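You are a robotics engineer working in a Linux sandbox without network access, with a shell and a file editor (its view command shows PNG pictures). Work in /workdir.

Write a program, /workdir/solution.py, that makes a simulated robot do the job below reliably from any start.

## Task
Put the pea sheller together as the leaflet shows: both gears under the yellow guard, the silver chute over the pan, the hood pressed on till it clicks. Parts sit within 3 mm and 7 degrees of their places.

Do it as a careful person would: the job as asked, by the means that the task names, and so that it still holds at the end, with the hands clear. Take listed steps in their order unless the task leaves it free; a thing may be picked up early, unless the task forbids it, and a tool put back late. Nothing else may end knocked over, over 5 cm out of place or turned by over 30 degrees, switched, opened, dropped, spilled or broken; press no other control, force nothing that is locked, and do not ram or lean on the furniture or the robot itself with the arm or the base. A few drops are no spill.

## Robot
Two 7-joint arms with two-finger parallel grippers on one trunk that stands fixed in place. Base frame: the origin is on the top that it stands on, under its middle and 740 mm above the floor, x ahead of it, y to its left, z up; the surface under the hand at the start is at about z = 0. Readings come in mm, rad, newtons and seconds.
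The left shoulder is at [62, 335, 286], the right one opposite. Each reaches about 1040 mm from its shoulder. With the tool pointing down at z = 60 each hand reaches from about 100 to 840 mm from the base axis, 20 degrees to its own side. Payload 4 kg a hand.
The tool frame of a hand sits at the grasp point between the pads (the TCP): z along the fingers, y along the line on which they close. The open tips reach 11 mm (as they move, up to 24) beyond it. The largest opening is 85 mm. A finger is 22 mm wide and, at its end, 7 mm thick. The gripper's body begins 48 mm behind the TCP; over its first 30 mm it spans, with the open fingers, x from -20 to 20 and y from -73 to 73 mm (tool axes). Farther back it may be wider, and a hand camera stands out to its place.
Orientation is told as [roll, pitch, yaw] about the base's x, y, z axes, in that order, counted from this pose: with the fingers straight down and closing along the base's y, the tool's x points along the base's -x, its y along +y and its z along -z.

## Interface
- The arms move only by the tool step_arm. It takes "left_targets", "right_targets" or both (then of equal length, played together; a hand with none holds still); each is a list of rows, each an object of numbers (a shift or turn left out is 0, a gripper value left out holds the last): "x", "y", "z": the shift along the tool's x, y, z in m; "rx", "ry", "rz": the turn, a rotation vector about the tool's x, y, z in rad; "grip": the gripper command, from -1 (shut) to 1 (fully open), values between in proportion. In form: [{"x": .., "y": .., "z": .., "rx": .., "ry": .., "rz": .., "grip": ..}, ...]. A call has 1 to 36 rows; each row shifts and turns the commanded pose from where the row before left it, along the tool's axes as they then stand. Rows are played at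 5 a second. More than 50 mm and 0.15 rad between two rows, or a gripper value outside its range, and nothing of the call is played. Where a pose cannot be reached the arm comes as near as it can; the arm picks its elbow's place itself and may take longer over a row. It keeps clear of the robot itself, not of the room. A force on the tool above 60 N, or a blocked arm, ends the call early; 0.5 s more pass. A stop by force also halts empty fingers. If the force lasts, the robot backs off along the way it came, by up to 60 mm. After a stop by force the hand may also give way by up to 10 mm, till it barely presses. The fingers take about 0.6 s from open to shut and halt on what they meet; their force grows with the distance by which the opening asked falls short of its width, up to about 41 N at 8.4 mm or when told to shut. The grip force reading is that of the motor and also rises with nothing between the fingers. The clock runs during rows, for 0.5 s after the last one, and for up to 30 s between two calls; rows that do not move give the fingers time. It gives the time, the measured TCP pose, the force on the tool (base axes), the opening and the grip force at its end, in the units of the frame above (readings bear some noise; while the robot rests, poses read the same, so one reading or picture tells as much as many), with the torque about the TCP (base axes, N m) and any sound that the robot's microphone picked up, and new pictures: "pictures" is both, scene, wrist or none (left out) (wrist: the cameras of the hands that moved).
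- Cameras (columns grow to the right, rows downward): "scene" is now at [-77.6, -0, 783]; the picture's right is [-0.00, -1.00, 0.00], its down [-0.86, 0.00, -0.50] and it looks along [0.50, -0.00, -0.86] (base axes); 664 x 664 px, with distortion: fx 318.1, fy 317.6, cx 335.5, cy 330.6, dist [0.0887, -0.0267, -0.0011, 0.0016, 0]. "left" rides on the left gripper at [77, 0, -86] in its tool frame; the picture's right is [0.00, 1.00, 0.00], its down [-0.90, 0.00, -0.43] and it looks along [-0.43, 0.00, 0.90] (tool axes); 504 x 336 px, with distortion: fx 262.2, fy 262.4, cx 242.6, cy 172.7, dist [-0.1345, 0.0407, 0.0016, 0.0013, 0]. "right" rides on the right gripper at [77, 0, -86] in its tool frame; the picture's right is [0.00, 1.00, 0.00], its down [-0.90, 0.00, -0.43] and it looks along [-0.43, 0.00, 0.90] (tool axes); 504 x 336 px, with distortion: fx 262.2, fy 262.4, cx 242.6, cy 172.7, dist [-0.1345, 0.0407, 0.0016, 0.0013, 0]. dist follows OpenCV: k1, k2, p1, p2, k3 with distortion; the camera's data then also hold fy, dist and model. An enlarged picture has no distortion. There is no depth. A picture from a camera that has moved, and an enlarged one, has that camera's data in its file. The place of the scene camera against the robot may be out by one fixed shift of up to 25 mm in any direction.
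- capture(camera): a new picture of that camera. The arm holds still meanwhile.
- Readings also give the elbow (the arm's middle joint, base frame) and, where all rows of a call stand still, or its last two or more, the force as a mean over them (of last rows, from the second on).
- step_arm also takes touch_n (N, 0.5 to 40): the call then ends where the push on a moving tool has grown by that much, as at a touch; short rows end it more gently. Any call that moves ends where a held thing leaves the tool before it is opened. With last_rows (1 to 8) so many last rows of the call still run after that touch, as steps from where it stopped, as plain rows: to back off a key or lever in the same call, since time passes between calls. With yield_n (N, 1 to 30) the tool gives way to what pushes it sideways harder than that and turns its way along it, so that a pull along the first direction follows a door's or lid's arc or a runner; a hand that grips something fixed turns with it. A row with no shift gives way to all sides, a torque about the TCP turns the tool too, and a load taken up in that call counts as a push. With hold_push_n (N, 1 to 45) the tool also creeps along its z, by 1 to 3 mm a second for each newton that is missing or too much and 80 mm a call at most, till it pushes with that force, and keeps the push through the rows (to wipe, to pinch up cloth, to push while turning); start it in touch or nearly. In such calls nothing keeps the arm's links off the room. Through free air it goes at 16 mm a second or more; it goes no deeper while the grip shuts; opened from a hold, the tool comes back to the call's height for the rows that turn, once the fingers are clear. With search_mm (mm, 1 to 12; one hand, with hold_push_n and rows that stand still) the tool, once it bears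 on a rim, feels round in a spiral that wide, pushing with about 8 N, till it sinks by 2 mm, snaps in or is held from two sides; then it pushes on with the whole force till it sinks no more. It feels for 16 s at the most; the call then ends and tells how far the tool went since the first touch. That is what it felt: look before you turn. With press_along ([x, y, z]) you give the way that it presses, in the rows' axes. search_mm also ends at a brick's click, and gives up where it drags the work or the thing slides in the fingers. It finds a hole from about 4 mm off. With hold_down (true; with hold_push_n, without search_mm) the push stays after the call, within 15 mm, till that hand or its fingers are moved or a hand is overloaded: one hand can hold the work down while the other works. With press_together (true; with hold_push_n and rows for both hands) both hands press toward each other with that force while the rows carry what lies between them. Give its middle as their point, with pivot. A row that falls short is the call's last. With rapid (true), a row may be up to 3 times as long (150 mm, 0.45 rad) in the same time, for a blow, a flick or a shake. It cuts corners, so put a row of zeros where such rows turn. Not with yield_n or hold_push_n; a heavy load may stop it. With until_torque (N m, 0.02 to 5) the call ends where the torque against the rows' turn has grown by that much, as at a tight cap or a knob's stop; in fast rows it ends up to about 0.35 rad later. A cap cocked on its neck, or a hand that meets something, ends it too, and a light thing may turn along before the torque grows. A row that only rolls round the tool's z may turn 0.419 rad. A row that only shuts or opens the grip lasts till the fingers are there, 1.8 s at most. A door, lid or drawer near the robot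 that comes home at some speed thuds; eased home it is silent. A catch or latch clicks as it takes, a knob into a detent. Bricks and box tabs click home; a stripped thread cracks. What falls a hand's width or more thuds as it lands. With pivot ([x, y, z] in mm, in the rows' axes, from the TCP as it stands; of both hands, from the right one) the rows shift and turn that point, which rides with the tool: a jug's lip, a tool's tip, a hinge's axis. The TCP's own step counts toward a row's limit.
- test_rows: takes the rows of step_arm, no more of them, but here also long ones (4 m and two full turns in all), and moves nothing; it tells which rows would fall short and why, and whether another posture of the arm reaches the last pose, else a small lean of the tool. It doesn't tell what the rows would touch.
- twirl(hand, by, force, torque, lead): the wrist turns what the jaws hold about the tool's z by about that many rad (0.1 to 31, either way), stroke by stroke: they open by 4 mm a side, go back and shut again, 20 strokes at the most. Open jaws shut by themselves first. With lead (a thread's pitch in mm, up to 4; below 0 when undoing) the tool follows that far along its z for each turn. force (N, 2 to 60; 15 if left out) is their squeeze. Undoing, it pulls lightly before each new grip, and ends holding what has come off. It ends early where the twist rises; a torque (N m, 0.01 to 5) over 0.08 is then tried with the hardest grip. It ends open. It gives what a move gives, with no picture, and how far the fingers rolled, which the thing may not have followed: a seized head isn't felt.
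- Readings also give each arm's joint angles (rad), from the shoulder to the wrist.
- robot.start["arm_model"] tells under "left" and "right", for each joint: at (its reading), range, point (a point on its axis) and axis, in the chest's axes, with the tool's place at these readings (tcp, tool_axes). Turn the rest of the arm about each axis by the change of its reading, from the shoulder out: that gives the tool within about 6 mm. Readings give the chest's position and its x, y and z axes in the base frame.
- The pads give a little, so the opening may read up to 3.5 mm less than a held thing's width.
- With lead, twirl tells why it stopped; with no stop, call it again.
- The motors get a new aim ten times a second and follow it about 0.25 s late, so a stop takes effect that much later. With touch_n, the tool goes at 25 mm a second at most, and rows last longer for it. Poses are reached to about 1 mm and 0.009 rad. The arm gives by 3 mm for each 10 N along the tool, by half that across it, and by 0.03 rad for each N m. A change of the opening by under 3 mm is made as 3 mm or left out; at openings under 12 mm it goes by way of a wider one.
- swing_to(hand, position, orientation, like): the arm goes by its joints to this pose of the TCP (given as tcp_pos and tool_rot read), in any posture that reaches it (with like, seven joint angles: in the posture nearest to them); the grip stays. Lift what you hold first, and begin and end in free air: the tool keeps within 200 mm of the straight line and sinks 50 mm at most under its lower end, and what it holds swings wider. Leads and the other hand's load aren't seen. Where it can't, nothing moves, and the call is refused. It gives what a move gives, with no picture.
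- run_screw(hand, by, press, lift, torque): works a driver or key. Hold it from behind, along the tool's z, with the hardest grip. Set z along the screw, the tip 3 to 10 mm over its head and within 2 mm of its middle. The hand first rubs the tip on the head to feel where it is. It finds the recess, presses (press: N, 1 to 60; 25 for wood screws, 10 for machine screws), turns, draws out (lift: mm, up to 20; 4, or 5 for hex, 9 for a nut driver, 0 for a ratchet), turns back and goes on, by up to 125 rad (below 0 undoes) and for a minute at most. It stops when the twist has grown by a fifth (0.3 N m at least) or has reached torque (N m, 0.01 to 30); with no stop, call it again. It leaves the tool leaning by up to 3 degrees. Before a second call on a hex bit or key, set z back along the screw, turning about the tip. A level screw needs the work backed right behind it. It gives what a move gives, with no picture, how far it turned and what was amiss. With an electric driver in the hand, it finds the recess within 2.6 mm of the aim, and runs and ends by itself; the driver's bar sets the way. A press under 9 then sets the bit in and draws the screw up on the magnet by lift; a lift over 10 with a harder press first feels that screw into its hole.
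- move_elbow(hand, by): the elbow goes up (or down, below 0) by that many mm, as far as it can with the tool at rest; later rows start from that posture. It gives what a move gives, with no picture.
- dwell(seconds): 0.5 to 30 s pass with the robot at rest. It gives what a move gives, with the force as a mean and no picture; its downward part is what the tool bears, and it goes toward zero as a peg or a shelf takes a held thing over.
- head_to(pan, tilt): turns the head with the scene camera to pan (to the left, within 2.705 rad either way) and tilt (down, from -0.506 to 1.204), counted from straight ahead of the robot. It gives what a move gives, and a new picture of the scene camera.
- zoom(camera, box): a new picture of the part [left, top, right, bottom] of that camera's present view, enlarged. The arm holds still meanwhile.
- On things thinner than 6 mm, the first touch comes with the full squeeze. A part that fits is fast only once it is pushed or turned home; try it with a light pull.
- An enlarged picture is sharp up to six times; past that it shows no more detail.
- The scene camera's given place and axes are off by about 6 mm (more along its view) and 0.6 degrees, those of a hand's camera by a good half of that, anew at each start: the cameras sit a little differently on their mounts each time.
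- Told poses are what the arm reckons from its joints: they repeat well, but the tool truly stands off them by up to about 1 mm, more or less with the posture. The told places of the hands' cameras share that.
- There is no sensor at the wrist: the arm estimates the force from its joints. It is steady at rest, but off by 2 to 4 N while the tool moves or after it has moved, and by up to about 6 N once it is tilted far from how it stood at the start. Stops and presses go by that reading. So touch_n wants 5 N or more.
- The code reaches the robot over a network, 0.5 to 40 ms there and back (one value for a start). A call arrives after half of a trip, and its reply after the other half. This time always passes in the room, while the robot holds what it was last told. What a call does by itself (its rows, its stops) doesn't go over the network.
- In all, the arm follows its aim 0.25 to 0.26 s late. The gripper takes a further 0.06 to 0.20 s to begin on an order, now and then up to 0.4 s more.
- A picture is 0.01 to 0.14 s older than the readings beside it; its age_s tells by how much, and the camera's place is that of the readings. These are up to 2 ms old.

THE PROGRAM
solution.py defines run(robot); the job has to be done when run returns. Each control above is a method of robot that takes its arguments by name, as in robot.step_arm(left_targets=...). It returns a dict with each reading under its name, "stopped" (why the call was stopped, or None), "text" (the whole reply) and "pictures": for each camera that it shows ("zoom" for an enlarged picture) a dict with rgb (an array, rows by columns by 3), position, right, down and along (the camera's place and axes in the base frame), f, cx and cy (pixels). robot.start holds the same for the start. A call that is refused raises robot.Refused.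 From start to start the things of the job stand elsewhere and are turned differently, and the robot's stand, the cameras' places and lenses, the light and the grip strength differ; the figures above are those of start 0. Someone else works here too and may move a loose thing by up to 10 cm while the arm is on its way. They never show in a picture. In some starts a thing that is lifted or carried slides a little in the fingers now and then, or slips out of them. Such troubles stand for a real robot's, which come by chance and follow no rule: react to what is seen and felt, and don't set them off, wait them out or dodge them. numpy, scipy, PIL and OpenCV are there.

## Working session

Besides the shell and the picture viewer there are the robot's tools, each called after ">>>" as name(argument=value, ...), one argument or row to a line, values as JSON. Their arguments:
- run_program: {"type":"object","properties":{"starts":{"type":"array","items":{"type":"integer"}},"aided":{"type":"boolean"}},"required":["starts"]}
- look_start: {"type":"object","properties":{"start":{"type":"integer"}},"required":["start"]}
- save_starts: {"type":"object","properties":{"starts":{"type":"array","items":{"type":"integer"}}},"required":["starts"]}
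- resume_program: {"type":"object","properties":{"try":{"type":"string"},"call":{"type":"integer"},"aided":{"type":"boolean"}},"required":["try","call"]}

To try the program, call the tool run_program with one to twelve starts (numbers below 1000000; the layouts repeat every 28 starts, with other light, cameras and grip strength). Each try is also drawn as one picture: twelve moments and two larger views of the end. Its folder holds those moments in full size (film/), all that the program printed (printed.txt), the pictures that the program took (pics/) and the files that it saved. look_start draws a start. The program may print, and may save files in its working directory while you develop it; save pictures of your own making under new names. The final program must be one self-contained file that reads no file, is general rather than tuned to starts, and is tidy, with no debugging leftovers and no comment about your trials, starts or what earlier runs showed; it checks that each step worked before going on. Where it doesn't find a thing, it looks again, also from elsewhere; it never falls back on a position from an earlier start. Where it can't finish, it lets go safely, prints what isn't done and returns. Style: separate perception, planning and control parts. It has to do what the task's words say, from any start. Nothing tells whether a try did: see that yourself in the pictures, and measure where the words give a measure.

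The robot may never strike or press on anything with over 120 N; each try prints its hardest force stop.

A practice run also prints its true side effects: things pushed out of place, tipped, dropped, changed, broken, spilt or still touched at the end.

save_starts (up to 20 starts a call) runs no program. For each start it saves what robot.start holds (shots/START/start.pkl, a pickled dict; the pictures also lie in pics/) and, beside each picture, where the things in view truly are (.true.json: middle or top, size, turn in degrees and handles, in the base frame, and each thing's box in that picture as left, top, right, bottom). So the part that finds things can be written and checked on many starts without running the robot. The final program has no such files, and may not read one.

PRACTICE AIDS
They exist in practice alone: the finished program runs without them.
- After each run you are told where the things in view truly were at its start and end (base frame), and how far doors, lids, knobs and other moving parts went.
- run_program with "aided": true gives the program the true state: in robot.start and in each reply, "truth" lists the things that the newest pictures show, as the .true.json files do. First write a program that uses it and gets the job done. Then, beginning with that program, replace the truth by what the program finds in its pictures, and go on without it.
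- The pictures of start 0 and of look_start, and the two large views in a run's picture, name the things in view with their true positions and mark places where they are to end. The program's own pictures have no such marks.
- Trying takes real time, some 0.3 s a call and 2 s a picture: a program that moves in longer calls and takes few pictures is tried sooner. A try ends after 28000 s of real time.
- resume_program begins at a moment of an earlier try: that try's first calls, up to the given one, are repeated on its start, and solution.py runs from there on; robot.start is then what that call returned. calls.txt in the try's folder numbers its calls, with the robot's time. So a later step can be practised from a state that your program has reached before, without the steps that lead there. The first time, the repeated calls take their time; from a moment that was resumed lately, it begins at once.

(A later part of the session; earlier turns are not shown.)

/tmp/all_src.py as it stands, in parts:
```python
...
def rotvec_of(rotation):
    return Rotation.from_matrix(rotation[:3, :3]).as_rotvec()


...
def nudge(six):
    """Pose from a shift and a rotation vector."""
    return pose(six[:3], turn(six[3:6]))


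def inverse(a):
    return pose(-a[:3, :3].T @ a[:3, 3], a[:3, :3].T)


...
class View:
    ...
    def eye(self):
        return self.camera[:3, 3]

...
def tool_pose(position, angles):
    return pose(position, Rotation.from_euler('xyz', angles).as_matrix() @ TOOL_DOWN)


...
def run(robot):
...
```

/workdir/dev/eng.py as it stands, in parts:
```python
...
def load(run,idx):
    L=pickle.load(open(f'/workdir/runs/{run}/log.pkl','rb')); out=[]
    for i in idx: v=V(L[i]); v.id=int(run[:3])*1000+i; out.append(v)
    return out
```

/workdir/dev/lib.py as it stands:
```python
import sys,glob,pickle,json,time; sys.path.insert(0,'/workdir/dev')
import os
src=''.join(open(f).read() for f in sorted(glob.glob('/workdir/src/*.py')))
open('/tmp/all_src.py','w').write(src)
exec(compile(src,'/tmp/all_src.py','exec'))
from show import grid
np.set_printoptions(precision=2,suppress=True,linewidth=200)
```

```bash
cd /workdir/dev && cat > t2.py <<'E'
from cases import *
def calls(run):
    with open(f'/workdir/runs/{run}/calls.pkl','rb') as f:
        while True:
            try: yield pickle.load(f)
            except EOFError: return
if __name__=='__main__':
  for run in('010_start1','010_start13'):
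    st=pickle.load(open(f'/workdir/runs/{run}/start.pkl','rb')); P=lambda r,h:tool_pose(r[h+'_tcp_pos'],r[h+'_tool_rot'])
    h='left'; cmd=P(st,h); meas=cmd; out=[]; k=0
    for n,name,kw,r in calls(run):
        if name=='swing_to' or r.get('stopped'): cmd=meas=P(r,h); continue
        if name=='step_arm' and h+'_targets' in kw:
            D=np.eye(4)
            for row in kw[h+'_targets']: D=D@nudge(np.array([row.get(k,0) for k in('x','y','z','rx','ry','rz')])*[1000,1000,1000,1,1,1])
            cmd=cmd@D; m=P(r,h); a=(m-cmd)[:3,3]; b=(m-meas@D)[:3,3]; meas=m; out.append(np.r_[a,b]); k+=1
            if k<32 and run.endswith('t1'): print(n,len(kw[h+'_targets']),'persist',a,np.degrees(rotvec_of(inverse(cmd)@m)),'fresh',b, 'grip' if 'grip' in kw[h+'_targets'][0] else '', 'touch' if 'touch_n' in kw else '')
    print(np.std(out,0))
E
python t2.py; cd ../runs; grep -v -E "test:|discover (hood|crank|hull|plain|gear|bronze|pea|feed|press|roller)" 010_start13/log.txt | cut -c1-200 | awk '$1>113' | head -120
```

```text
2 13 persist [ 0.31 -0.4  -0.15] [0.2  0.12 0.02] fresh [ 0.31 -0.4  -0.15]  
11 16 persist [-0.56  0.69 -0.66] [-0.11  0.   -0.02] fresh [-0.56  0.69 -0.66]  
14 9 persist [-0.23  0.75  0.13] [-0.2   0.13 -0.07] fresh [0.33 0.07 0.76]  
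17 16 persist [-0.67  1.3  -0.45] [ 0.04 -0.31 -0.16] fresh [-0.43  0.54 -0.46]  
20 13 persist [-0.57  1.02  0.01] [-0.27 -0.12 -0.2 ] fresh [-0.39 -0.1   0.35]  
40 1 persist [-0.57  0.62 -0.29] [-0.27 -0.12 -0.2 ] fresh [ 0.  -0.4 -0.3] grip 
41 12 persist [-1.81  1.11 -0.25] [-0.26  0.22  0.05] fresh [ 0.07  0.6  -0.57]  
44 4 persist [-2.01  0.66 -0.25] [-0.13  0.13 -0.13] fresh [ 0.08 -0.64  0.01]  
45 7 persist [-1.29  0.96  0.37] [ 0.    0.05 -0.2 ] fresh [0.8  0.25 0.61]  touch
46 1 persist [-1.29  0.96  0.47] [ 0.    0.05 -0.31] fresh [0.  0.  0.1] grip 
47 4 persist [-1.57  0.67  0.47] [ 0.    0.05 -0.31] fresh [-0.3 -0.3 -0. ]  
49 20 persist [-0.86  0.58 -0.27] [-0.07  0.16  0.12] fresh [-0.67 -0.53 -0.74]  
51 3 persist [-1.12  0.91 -0.13] [ 0.09 -0.2   0.1 ] fresh [-0.25  0.35  0.15]  
52 1 persist [-1.17  1.46 -0.18] [-0.21  0.01  0.08] fresh [-0.05  0.55 -0.05]  
53 1 persist [-1.12  0.62 -0.14] [0.06 0.16 0.06] fresh [ 0.05 -0.85  0.05]  
54 4 persist [-0.46  0.44  3.51] [-0.01  0.37  0.04] fresh [ 0.65 -0.15  3.65]  touch
55 3 persist [-0.75  0.26 -0.05] [-0.24 -0.09  0.04] fresh [-0.3  -0.3  -3.55]  
58 1 persist [-1.21  0.84  0.38] [-0.21  0.1  -0.15] fresh [-0.46  0.58  0.43]  
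60 3 persist [-1.35  0.86  0.  ] [-0.18 -0.08 -0.31] fresh [-0.11  0.04 -0.38]  
61 4 persist [-0.99  1.21  2.02] [ 0.   -0.11 -0.07] fresh [0.39 0.34 2.02]  touch
62 1 persist [-0.99  0.21 -0.08] [ 0.   -0.11 -0.07] fresh [ 0.  -1.  -2.1] grip 
63 5 persist [-0.61  1.2   0.42] [ 0.   -0.11 -0.07] fresh [0.4 1.1 0.5]  
78 1 persist [-0.61  1.1   0.42] [ 0.   -0.11 -0.07] fresh [ 0.  -0.1  0. ] grip 
79 13 persist [-0.73  0.95  0.21] [-0.06  0.04 -0.15] fresh [-0.3  -0.08  0.09]  
82 4 persist [-0.68  0.34  0.19] [ 0.26 -0.06  0.06] fresh [ 0.04 -0.54 -0.02]  
83 7 persist [-0.71  0.39 -1.03] [ 0.23 -0.1  -0.2 ] fresh [-0.06 -0.09 -1.22]  touch
84 1 persist [-0.81  0.49 -0.03] [ 0.23 -0.1  -0.2 ] fresh [-0.1  0.1  1. ] grip 
85 4 persist [-0.41  0.89 -0.33] [ 0.23 -0.1  -0.2 ] fresh [ 0.4  0.5 -0.3]  
87 16 persist [-0.49  1.12 -0.34] [-0.25 -0.1  -0.16] fresh [ 0.68  0.82 -0.97]  
89 3 persist [ 0.17  0.51 -0.01] [-0.4   0.08 -0.19] fresh [ 0.7  -0.63  0.33]  
90 1 persist [-0.23 -0.32  0.22] [-0.03 -0.26 -0.22] fresh [-0.4  -0.83  0.23]  
[0.67 1.09 0.76 0.49 1.19 1.02]
[0.36 0.66 0.66 0.54 0.67 0.72]
 122.9 #115    travel right True to [ 481.72 -286.44  521.9 ] off [ 0.58 -0.06 -0.1 ] 0.1 w 26.5
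 128.8 #117    travel left True to [ 47.41 -95.56 117.21] off [-0.41 -1.44  1.89] 0.5 w 40.8
 128.8 #118    locate_near bronze bearing 0.94 shown 1.00 at [ 47.99 -97.85   7.06] err [-0.01  0.15  0.06] yaw -0.0 tilt 0.0/0 moved 2.4
 128.8 #119 pick left bronze bearing final=True pinch 0 lean 0 skew 0.0 open 41
 130.6 #120    travel left True to [ 47.99 -97.85  59.26] off [ 0.41  0.15 -0.16] 0.4 w 40.8
 132.5 #121    feel True off [-0.29 -0.75  1.14] F [ 0.1  0.  -0.2]
 134.9 #123    travel left True to [ 47.8 -98.7  53.5] off [ 0.4  0.1 -0.6] 0.0 w 18.8
 134.9 #123    pick width 18.8/18.9 q [ 1.24  0.72 -0.53  1.89  0.56  0.69 -0.03]
 136.2 #125    STOP stopped in row 4 (left hand): the held thing left the tool; the commanded pose is now the measured one [('left_force', [0.2, 0.5, -0.1])]
 136.2 #125    EXTRA {'stopped in row 4 (left hand)': 'the held thing left the tool; the commanded pose is now the measured one'}
 136.2 #125    travel left False to [486.16 -30.15 188.62] off [-438.16  -67.65  -26.02] 28.7 w 9.5
 136.2 #125 PRINT Setback: the bronze bearing slipped out of the fingers.
 136.2 #125 recover 
 136.2 #125 survey 
 140.0 #127    travel left True to [481.56 286.3  521.91] off [ 0.24  1.7  -0.81] 0.3 w 9.5
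 140.0 #131    overview None
 140.0 #131    locate_near frame 0.79 shown 0.86 at [440.2  -55.15  73.59]  moved 0.2
 140.0 #131    discover_leaflet [754.06 266.85  39.56] 0.05 
 150.5 #134    travel left True to [ 48.59 -96.41 117.21] off [ 1.01 -1.39 -0.71] 0.4 w 40.8
 150.5 #135    locate_near bronze bearing 0.94 shown 1.00 at [ 48.84 -98.38   6.99] err [-0.16  0.62 -0.01] yaw -0.4 tilt 0.0/0 moved 2.0
 150.5 #136 pick left bronze bearing final=True pinch 0 lean 0 skew 0.0 open 41
 152.1 #137    travel left True to [ 48.83 -98.37  59.19] off [ 0.37  0.17 -0.39] 0.3 w 40.8
 154.0 #138    feel True off [-0.14 -0.22  0.71] F [ 0.5 -1.  -0.5]
 156.4 #140    travel left True to [ 48.7 -98.5  52.9] off [-0.1  0.1 -0.6] 0.1 w 19.2
 156.4 #140    pick width 19.2/18.9 q [ 1.23  0.73 -0.55  1.89  0.57  0.69  0.03]
 160.7 #142    travel left True to [486.16 -30.15 188.62] off [0.24 0.45 0.58] 0.2 w 19.2
 160.7 #142 line_up 
 160.7 #143    locate_held bronze bearing 0.89 shown 0.81 at [486.74 -29.43 168.58] err [-0.26  0.57  0.58] yaw -0.3 tilt 0.2/0 slid [-0.21 -0.3   0.42] [ 0.02  0.21 -0.06]
 160.7 #143    refine frame 0.80 [-0.08  0.1   0.11] [ 0.   -0.   -0.01]
 162.5 #144    travel left True to [485.78 -30.37 179.15] off [ 0.12  0.17 -0.55] 0.1 w 19.2
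 166.8 #145    feel True off [-0.08  0.27  1.15] F [ 0.3 -0.5 -0.3]
 166.8 #145 release 
 170.1 #147    travel left True to [485.7 -30.1 210.5] off [-0.5 -0.8  0.4] 0.0 w 27.2
 170.1 #148    locate_seated bronze bearing 0.94 shown 0.45 at [485.46 -29.93  93.44] err [-0.54  0.07  0.44] yaw -0.5 tilt 0.2/0
 170.1 #148 PRINT bronze bearing: set [-0.7  0.2  0. ]
 170.1 #148 fit ==== 3 crank roller
 173.9 #152    travel left True to [481.56 286.3  521.91] off [-0.76  1.1  -0.61] 0.2 w 27.2
 178.1 #154    travel right True to [ 754.04 -259.26  117.23] off [ 0.86 -0.84  0.67] 0.3 w 48.5
 178.1 #155    locate_near crank roller 0.70 shown 1.00 at [ 778.38 -226.73   11.19] err [ 0.38 -0.73  0.19] yaw 0.2 tilt 86.8/87 moved 2.1
 178.1 #156 pick right crank roller final=True pinch 0 lean 10 skew 0.0 open 48
 179.9 #157    travel right True to [ 766.2  -256.1    62.06] off [-0.5   0.5  -0.16] 0.4 w 48.5
 182.0 #158    feel True off [ 0.2  -0.52 -0.27] F [0.4 0.7 1.5]
 184.9 #160    travel right True to [ 772.1 -256.    55.4] off [-0.8  0.6 -0.2] 0.1 w 25.2
 184.9 #160    pick width 25.2/26 q [ 0.21  1.09  0.28  0.9  -0.3   1.    0.47]
 188.9 #162    travel right True to [436.91 -29.93 183.06] off [ 0.59 -0.77 -0.26] 0.2 w 25.2
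 188.9 #162 line_up 
 188.9 #163    locate_held crank roller 0.75 shown 0.71 at [454.21  -6.36 164.85] err [-1.79 -0.36 -0.15] yaw -0.7 tilt 89.3/90 slid [-1.82  0.    0.39] [-0.53  2.67  0.31]
 188.9 #163    refine frame 0.73 [ 0.83 -0.14  0.06] [ 0.06 -0.01  0.05]
 190.8 #164    travel right True to [440.28 -30.12 173.9 ] off [0.22 0.62 0.1 ] 0.5 w 25.2
 191.5 #165    travel right True to [440.28 -30.12 173.9 ] off [-0.28 -0.08  0.7 ] 0.4 w 25.2
 195.4 #166    feel True off [-0.18 -0.18  0.9 ] F [-0.4 -2.  -0.5]
 195.4 #166 release 
 198.0 #168    travel right True to [440.1 -30.3 203.6] off [-0.6 -0.5  0.6] 0.1 w 34.0
 198.0 #169    locate_seated crank roller 0.65 shown 0.94 at [457.87 -30.32  75.7 ] err [-0.13  0.68  0.7 ] yaw -0.8 tilt 1.2/2
 198.0 #169 PRINT crank roller: set [ 2.9 -0.7  0.4]
 198.0 #169 fit ==== 4 nylon bearing
 201.8 #172    travel right True to [157.41 112.96 128.99] off [-0.91  0.04 -0.79] 0.4 w 41.2
 201.8 #173    locate_near nylon bearing 0.91 shown 1.00 at [157.26 111.37  13.99] err [0.26 0.37 0.99] yaw 0.2 tilt 0.0/0 moved 1.7
 201.8 #174 pick right nylon bearing final=True pinch 0 lean 0 skew 0.0 open 41
 203.3 #175    travel right True to [157.23 111.41  71.49] off [ 0.57 -0.81 -0.09] 0.4 w 41.2
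 205.3 #176    feel True off [ 0.35  0.31 -0.39] F [-0.8 -0.1 -0.8]
 207.7 #178    travel right True to [157.6 111.7  64.2] off [0.2 0.1 0.6] 0.1 w 18.8
 207.7 #178    pick width 18.8/18.9 q [ 1.63  0.68  0.43  1.82 -0.41  0.73 -1.44]
 210.3 #180    STOP stopped in row 11 (right hand): the held thing left the tool; the commanded pose is now the measured one [('right_force', [-1.0, -1.3, 0.5])]
 210.3 #180    EXTRA {'heard': 'thud', 'stopped in row 11 (right hand)': 'the held thing left the tool; the commanded pose is now the measured one'}
 210.3 #180    travel right False to [394.14 -29.73 200.38] off [-81.84  48.03  10.42] 21.6 w 10.0
 210.3 #180 PRINT Setback: the nylon bearing slipped out of the fingers.
 210.3 #180 recover 
 210.3 #180 survey 
 215.1 #182    travel right True to [ 481.72 -286.44  521.9 ] off [ 0.18 -0.46  0.  ] 0.2 w 10.0
 215.1 #186    overview None
 215.1 #186    locate_near frame 0.77 shown 0.81 at [440.16 -55.15  73.49]  moved 0.3
 215.1 #186    discover_leaflet None
 215.1 #186    discover nylon bearing 1/1 [199.  73.  13.] err [0.72 1.6  0.5 ] yaw 0.2 tilt 0.1/0;
 225.9 #189    travel left True to [ 283.12 -196.11  129.02] off [-0.12  0.31 -0.82] 0.2 w 41.2
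 225.9 #190    locate_near nylon bearing 0.86 shown 1.00 at [ 284.77 -197.92   13.98] err [ 0.77 -0.92  0.98] yaw -0.4 tilt 0.1/0 moved 2.6
 225.9 #191 pick left nylon bearing final=True pinch 0 lean 0 skew 0.0 open 41
 227.5 #192    travel left True to [ 284.73 -197.88   71.48] off [ 0.47 -0.02 -0.08] 0.1 w 41.2
 229.5 #193    feel True off [-0.35  0.2  -0.28] F [-0.6  0.  -0.4]
 231.9 #195    travel left True to [ 284.9 -197.7   64.5] off [-0.5 -0.7  0.2] 0.0 w 18.8
 231.9 #195    pick width 18.8/18.9 q [ 1.1   0.87 -0.12  1.34  0.12  0.94 -0.73]
 235.8 #197    travel left True to [394.14 -29.73 200.38] off [ 0.06  1.23 -0.58] 0.1 w 18.8
 235.8 #197 line_up 
 235.8 #198    locate_held nylon bearing 0.88 shown 0.82 at [394.32 -28.08 173.18] err [ 0.32 -0.08  0.18] yaw -0.4 tilt 0.5/0 slid [-0.41 -0.05  1.11] [-0.27  0.27  0.2 ]
 235.8 #198    refine frame 0.77 [-0.26 -0.17 -0.14] [0.01 0.05 0.01]
 237.9 #199    travel left True to [393.75 -30.52 191.39] off [ 0.45 -0.18  0.01] 0.2 w 18.8
 238.6 #200    travel left True to [393.75 -30.52 191.39] off [ 0.45 -0.18  0.11] 0.2 w 18.8
 239.3 #201    travel left True to [393.75 -30.52 191.39] off [-0.65  0.12  0.11] 0.5 w 18.8
 242.8 #202    feel True off [-0.35  0.02  0.11] F [ 0.1 -0.6  2.2]
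 242.8 #202 release 
 245.6 #204    travel left True to [393.6 -30.4 220.6] off [0.2 0.5 0. ] 0.1 w 27.2
 245.6 #205    locate_seated nylon bearing 0.91 shown 0.70 at [393.6  -30.84 114.75] err [-0.4  -0.84  1.75] yaw -0.4 tilt 0.2/0
 245.6 #205 PRINT nylon bearing: set [-0.6 -1.1  0.9]
 245.6 #205 fit ==== 5 nylon bearing
 253.5 #232    travel left True to [198.65  72.52 120.5 ] off [-0.25  0.48  1.3 ] 0.4 w 50.5
 253.5 #233    locate_near nylon bearing 0.94 shown 0.89 at [197.66  71.03  13.88] err [-0.34  0.03  0.88] yaw 0.3 tilt 0.3/0 moved 1.9
 253.5 #233 PRINT Setback: there is no way to take the nylon bearing.
 253.5 #233 recover 
 253.5 #233 survey 
 264.3 #235    travel left True to [481.56 286.3  521.91] off [-1.76 -2.    2.29] 0.3 w 50.5
 264.3 #239    overview None
 264.3 #239    locate_near frame 0.79 shown 0.80 at [440.14 -55.15  73.64]  moved 0.1
 264.3 #239    discover_leaflet None
 264.3 #239 PRINT Setback: there is no way to take the nylon bearing.
 264.3 #239 recover 
 264.3 #239 survey 
 264.3 #243    overview None
 264.3 #243    locate_near frame 0.79 shown 0.80 at [440.07 -55.17  73.77]  moved 0.0
 264.3 #243    discover_leaflet [754.02 266.83  39.8 ] 0.05 
 264.3 #243 PRINT Setback: there is no way to take the nylon bearing.
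 264.3 #243 recover 
 264.3 #243 survey 
 264.3 #247    overview None
 264.3 #247    locate_near frame 0.78 shown 0.80 at [440.07 -55.16  73.72]  moved 0.0
 264.3 #247    discover_leaflet None
 264.3 #247 PRINT Setback: there is no way to take the nylon bearing.
 264.3 #247 recover 
 264.3 #247 survey 
 264.3 #251    overview None
 264.3 #251    locate_near frame 0.78 shown 0.80 at [440.08 -55.17  73.76]  moved 0.0
```

```bash
cd /workdir/dev && grep -E "leaflet|calib|near frame" ../runs/010_start2/log.txt | head -8 | cut -c1-200; grep -E "discover " ../runs/010_start2/log.txt | head -13| cut -c1-200;  grep -E "leaflet|calib|near frame" ../runs/010_start25/log.txt | cut -c1-200; python cases.py size=390 '010_start25:name=="calibrate"' '010_start1:name=="discover_leaflet" and n<20' '010_start13:name=="discover_leaflet" and n<140' '010_start2:name=="discover_leaflet" and n<42'
```

```text
   9.6 #9      discover_leaflet [641.51  13.09  11.06] -1.56 
  17.3 #12     locate_near frame 0.77 shown 0.97 at [442.04 -55.62  69.6 ]  moved 16.7
  25.4 #21     calibrate 4 views 0.75 frame [439.98 -29.97   0.35] [-0.07 -0.01  0.29] cam [-0.32  0.83 -4.79] [ 0.11  0.08 -0.17]
  40.1 #35     calibrate 4 views 0.75 frame [439.55 -30.11   0.86] [-0.01 -0.02  0.17] cam [-2.53 -4.79 -3.88] [-0.03  0.08 -0.06]
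  43.9 #41     locate_near frame 0.75 shown 1.00 at [437.91 -71.3   79.5 ]  moved 17.4
  43.9 #41     discover_leaflet [650.94  -3.12   0.71] -1.56 
  43.9 #45     locate_near frame 0.76 shown 1.00 at [440.37 -55.03  73.18]  moved 0.6
  43.9 #45     discover_leaflet [645.43  27.78   4.57] -1.56 
   9.6 #9      discover frame 1/1 [438. -71.  80.] ;
  43.9 #41     discover roller rest 0/1
  43.9 #41     discover hood 0/1
  43.9 #41     discover crank roller 0/1
  43.9 #41     discover hull chute 1/1 [355. 153.  18.] err [-0.47 -0.55 -0.32] yaw -0.2 tilt 0.1/0;
  43.9 #41     discover plain roller 0/1
  43.9 #41     discover gear guard 1/1 [ 23. 100.  37.] err [-0.93 -2.   -0.73] yaw 0.1 tilt 0.1/0;
  43.9 #41     discover bronze bearing 2/2 [ 351. -208.    7.] err [ 0.64 -0.51  0.  ] yaw 0.5 tilt 0.0/0; [235. 148.   7.] err [-1.22 -1.06 -0.  ] yaw 0.8 tilt 0.0/0;
  43.9 #41     discover pea pan 0/1
  43.9 #41     discover feed chute 1/1 [152. -23.  23.] err [ 0.61  0.76 -0.17] yaw 0.5 tilt 0.1/0;
  43.9 #41     discover nylon bearing 2/2 [ 444. -194.   14.] err [0.64 0.   0.5 ] yaw 1.3 tilt 0.1/0; [1004.  403.   13.] err [560.98 596.63   0.49] yaw 66.4 tilt 0.1/0;
  43.9 #41     discover pressure block 1/2 [461. 135.  10.] err [-0.41 -0.33 -0.06] yaw -0.0 tilt 0.0/0;
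  43.9 #45     discover roller rest 0/1
   9.8 #9      discover_leaflet [676.32 316.21  32.04] 0.01 
  17.5 #12     locate_near frame 0.73 shown 0.99 at [389.24 -55.93  76.01]  moved 13.6
  24.7 #18     calibrate 3 views 0.76 frame [390.45 -29.68   0.43] [ 0.01 -0.02 -0.19] cam [ 3.17 -1.96  3.09] [-0.37 -0.34  0.31]
  39.4 #32     calibrate 4 views 0.38 frame [390.07 -29.78   0.47] [ 0.01  0.06 -0.19] cam [ 0.01 -1.57 -4.45] [ 0.04  0.12 -0.02]
```

View /workdir/view/a.png

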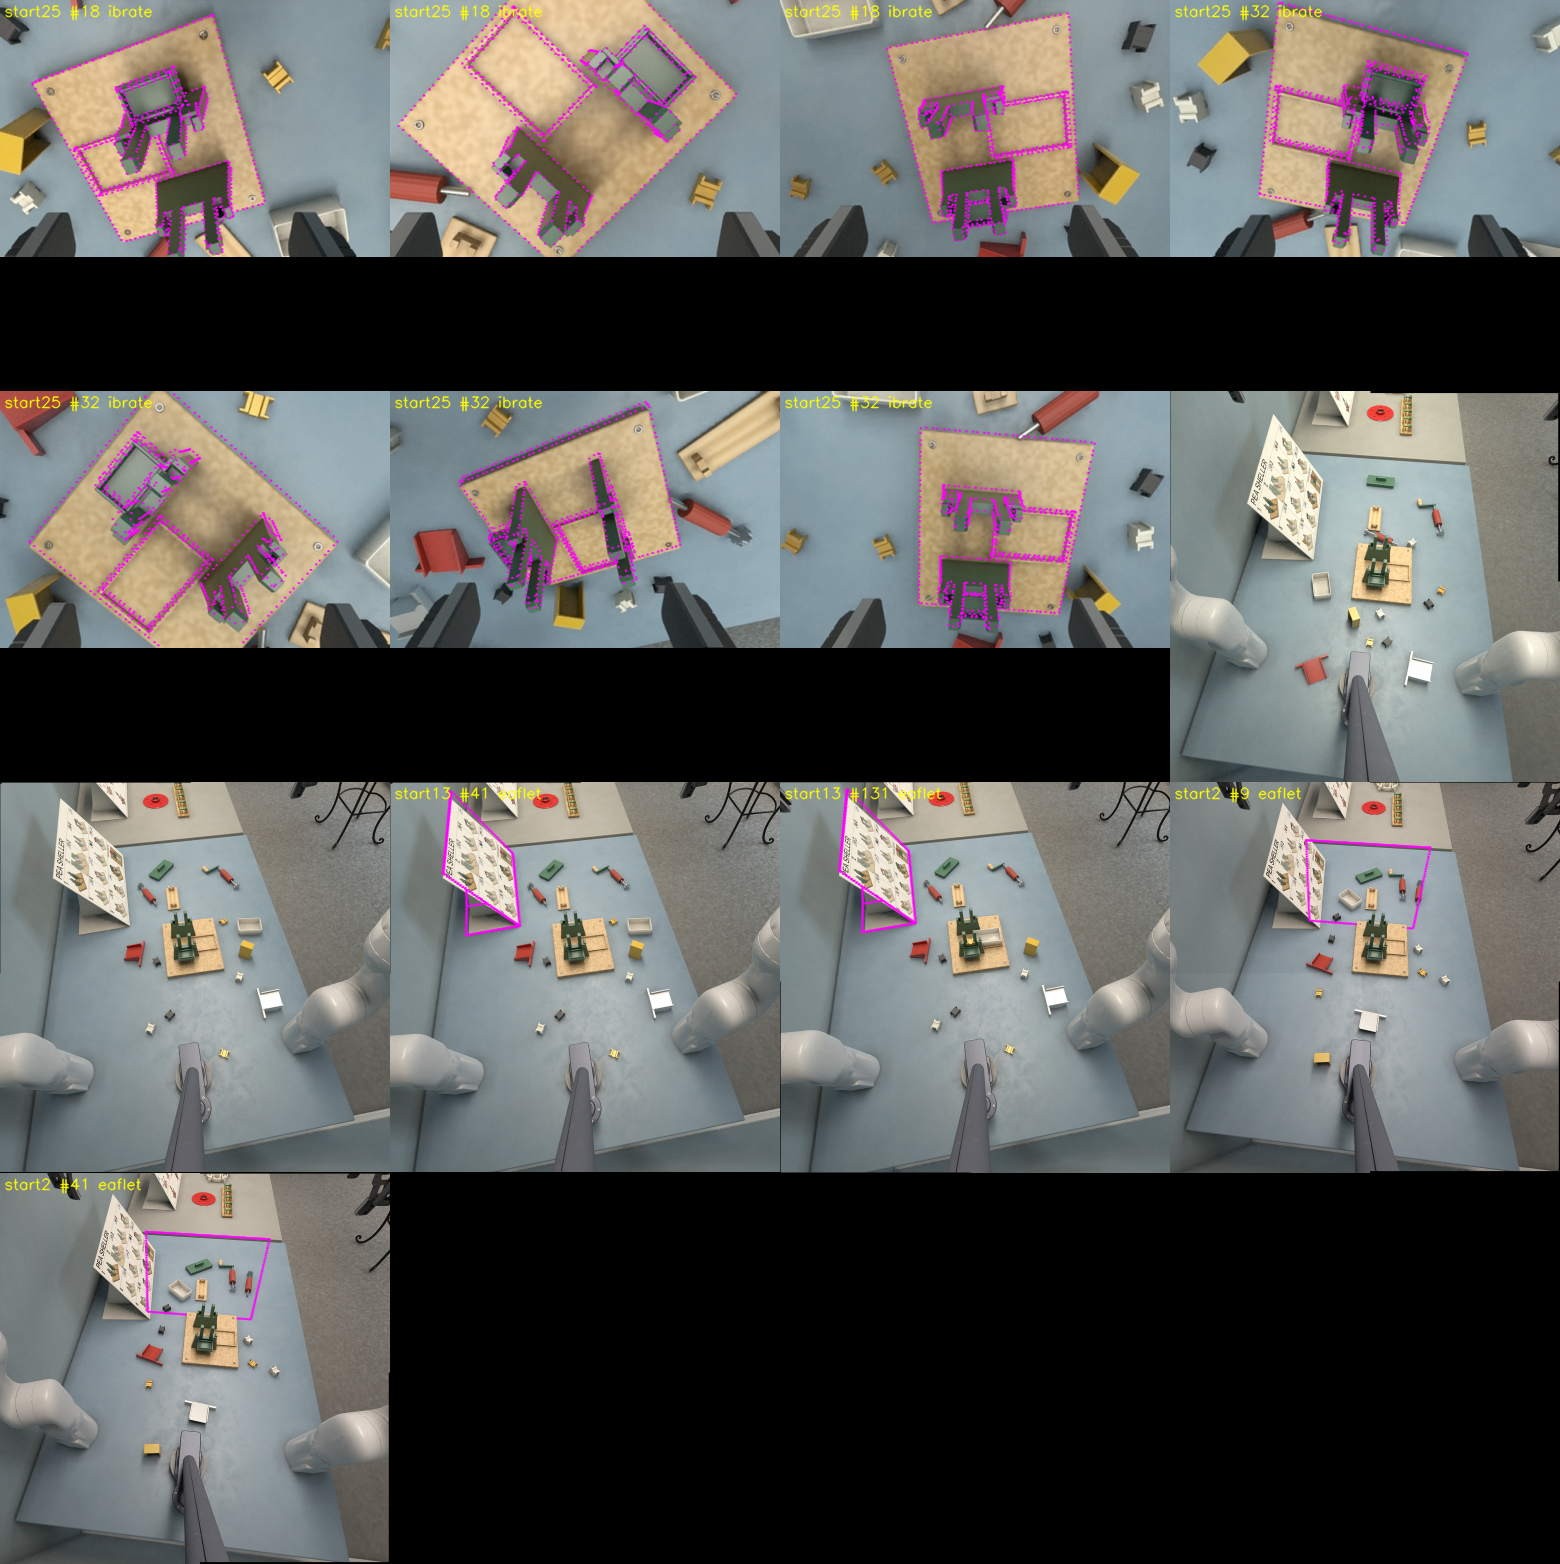

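```bash
cd /workdir/dev && python cases.py size=504 '010_start1:name in ("locate_held","locate_seated") and n in (50,56,64,88,95,146,151,163,168)'
```

```text
(no output)
```

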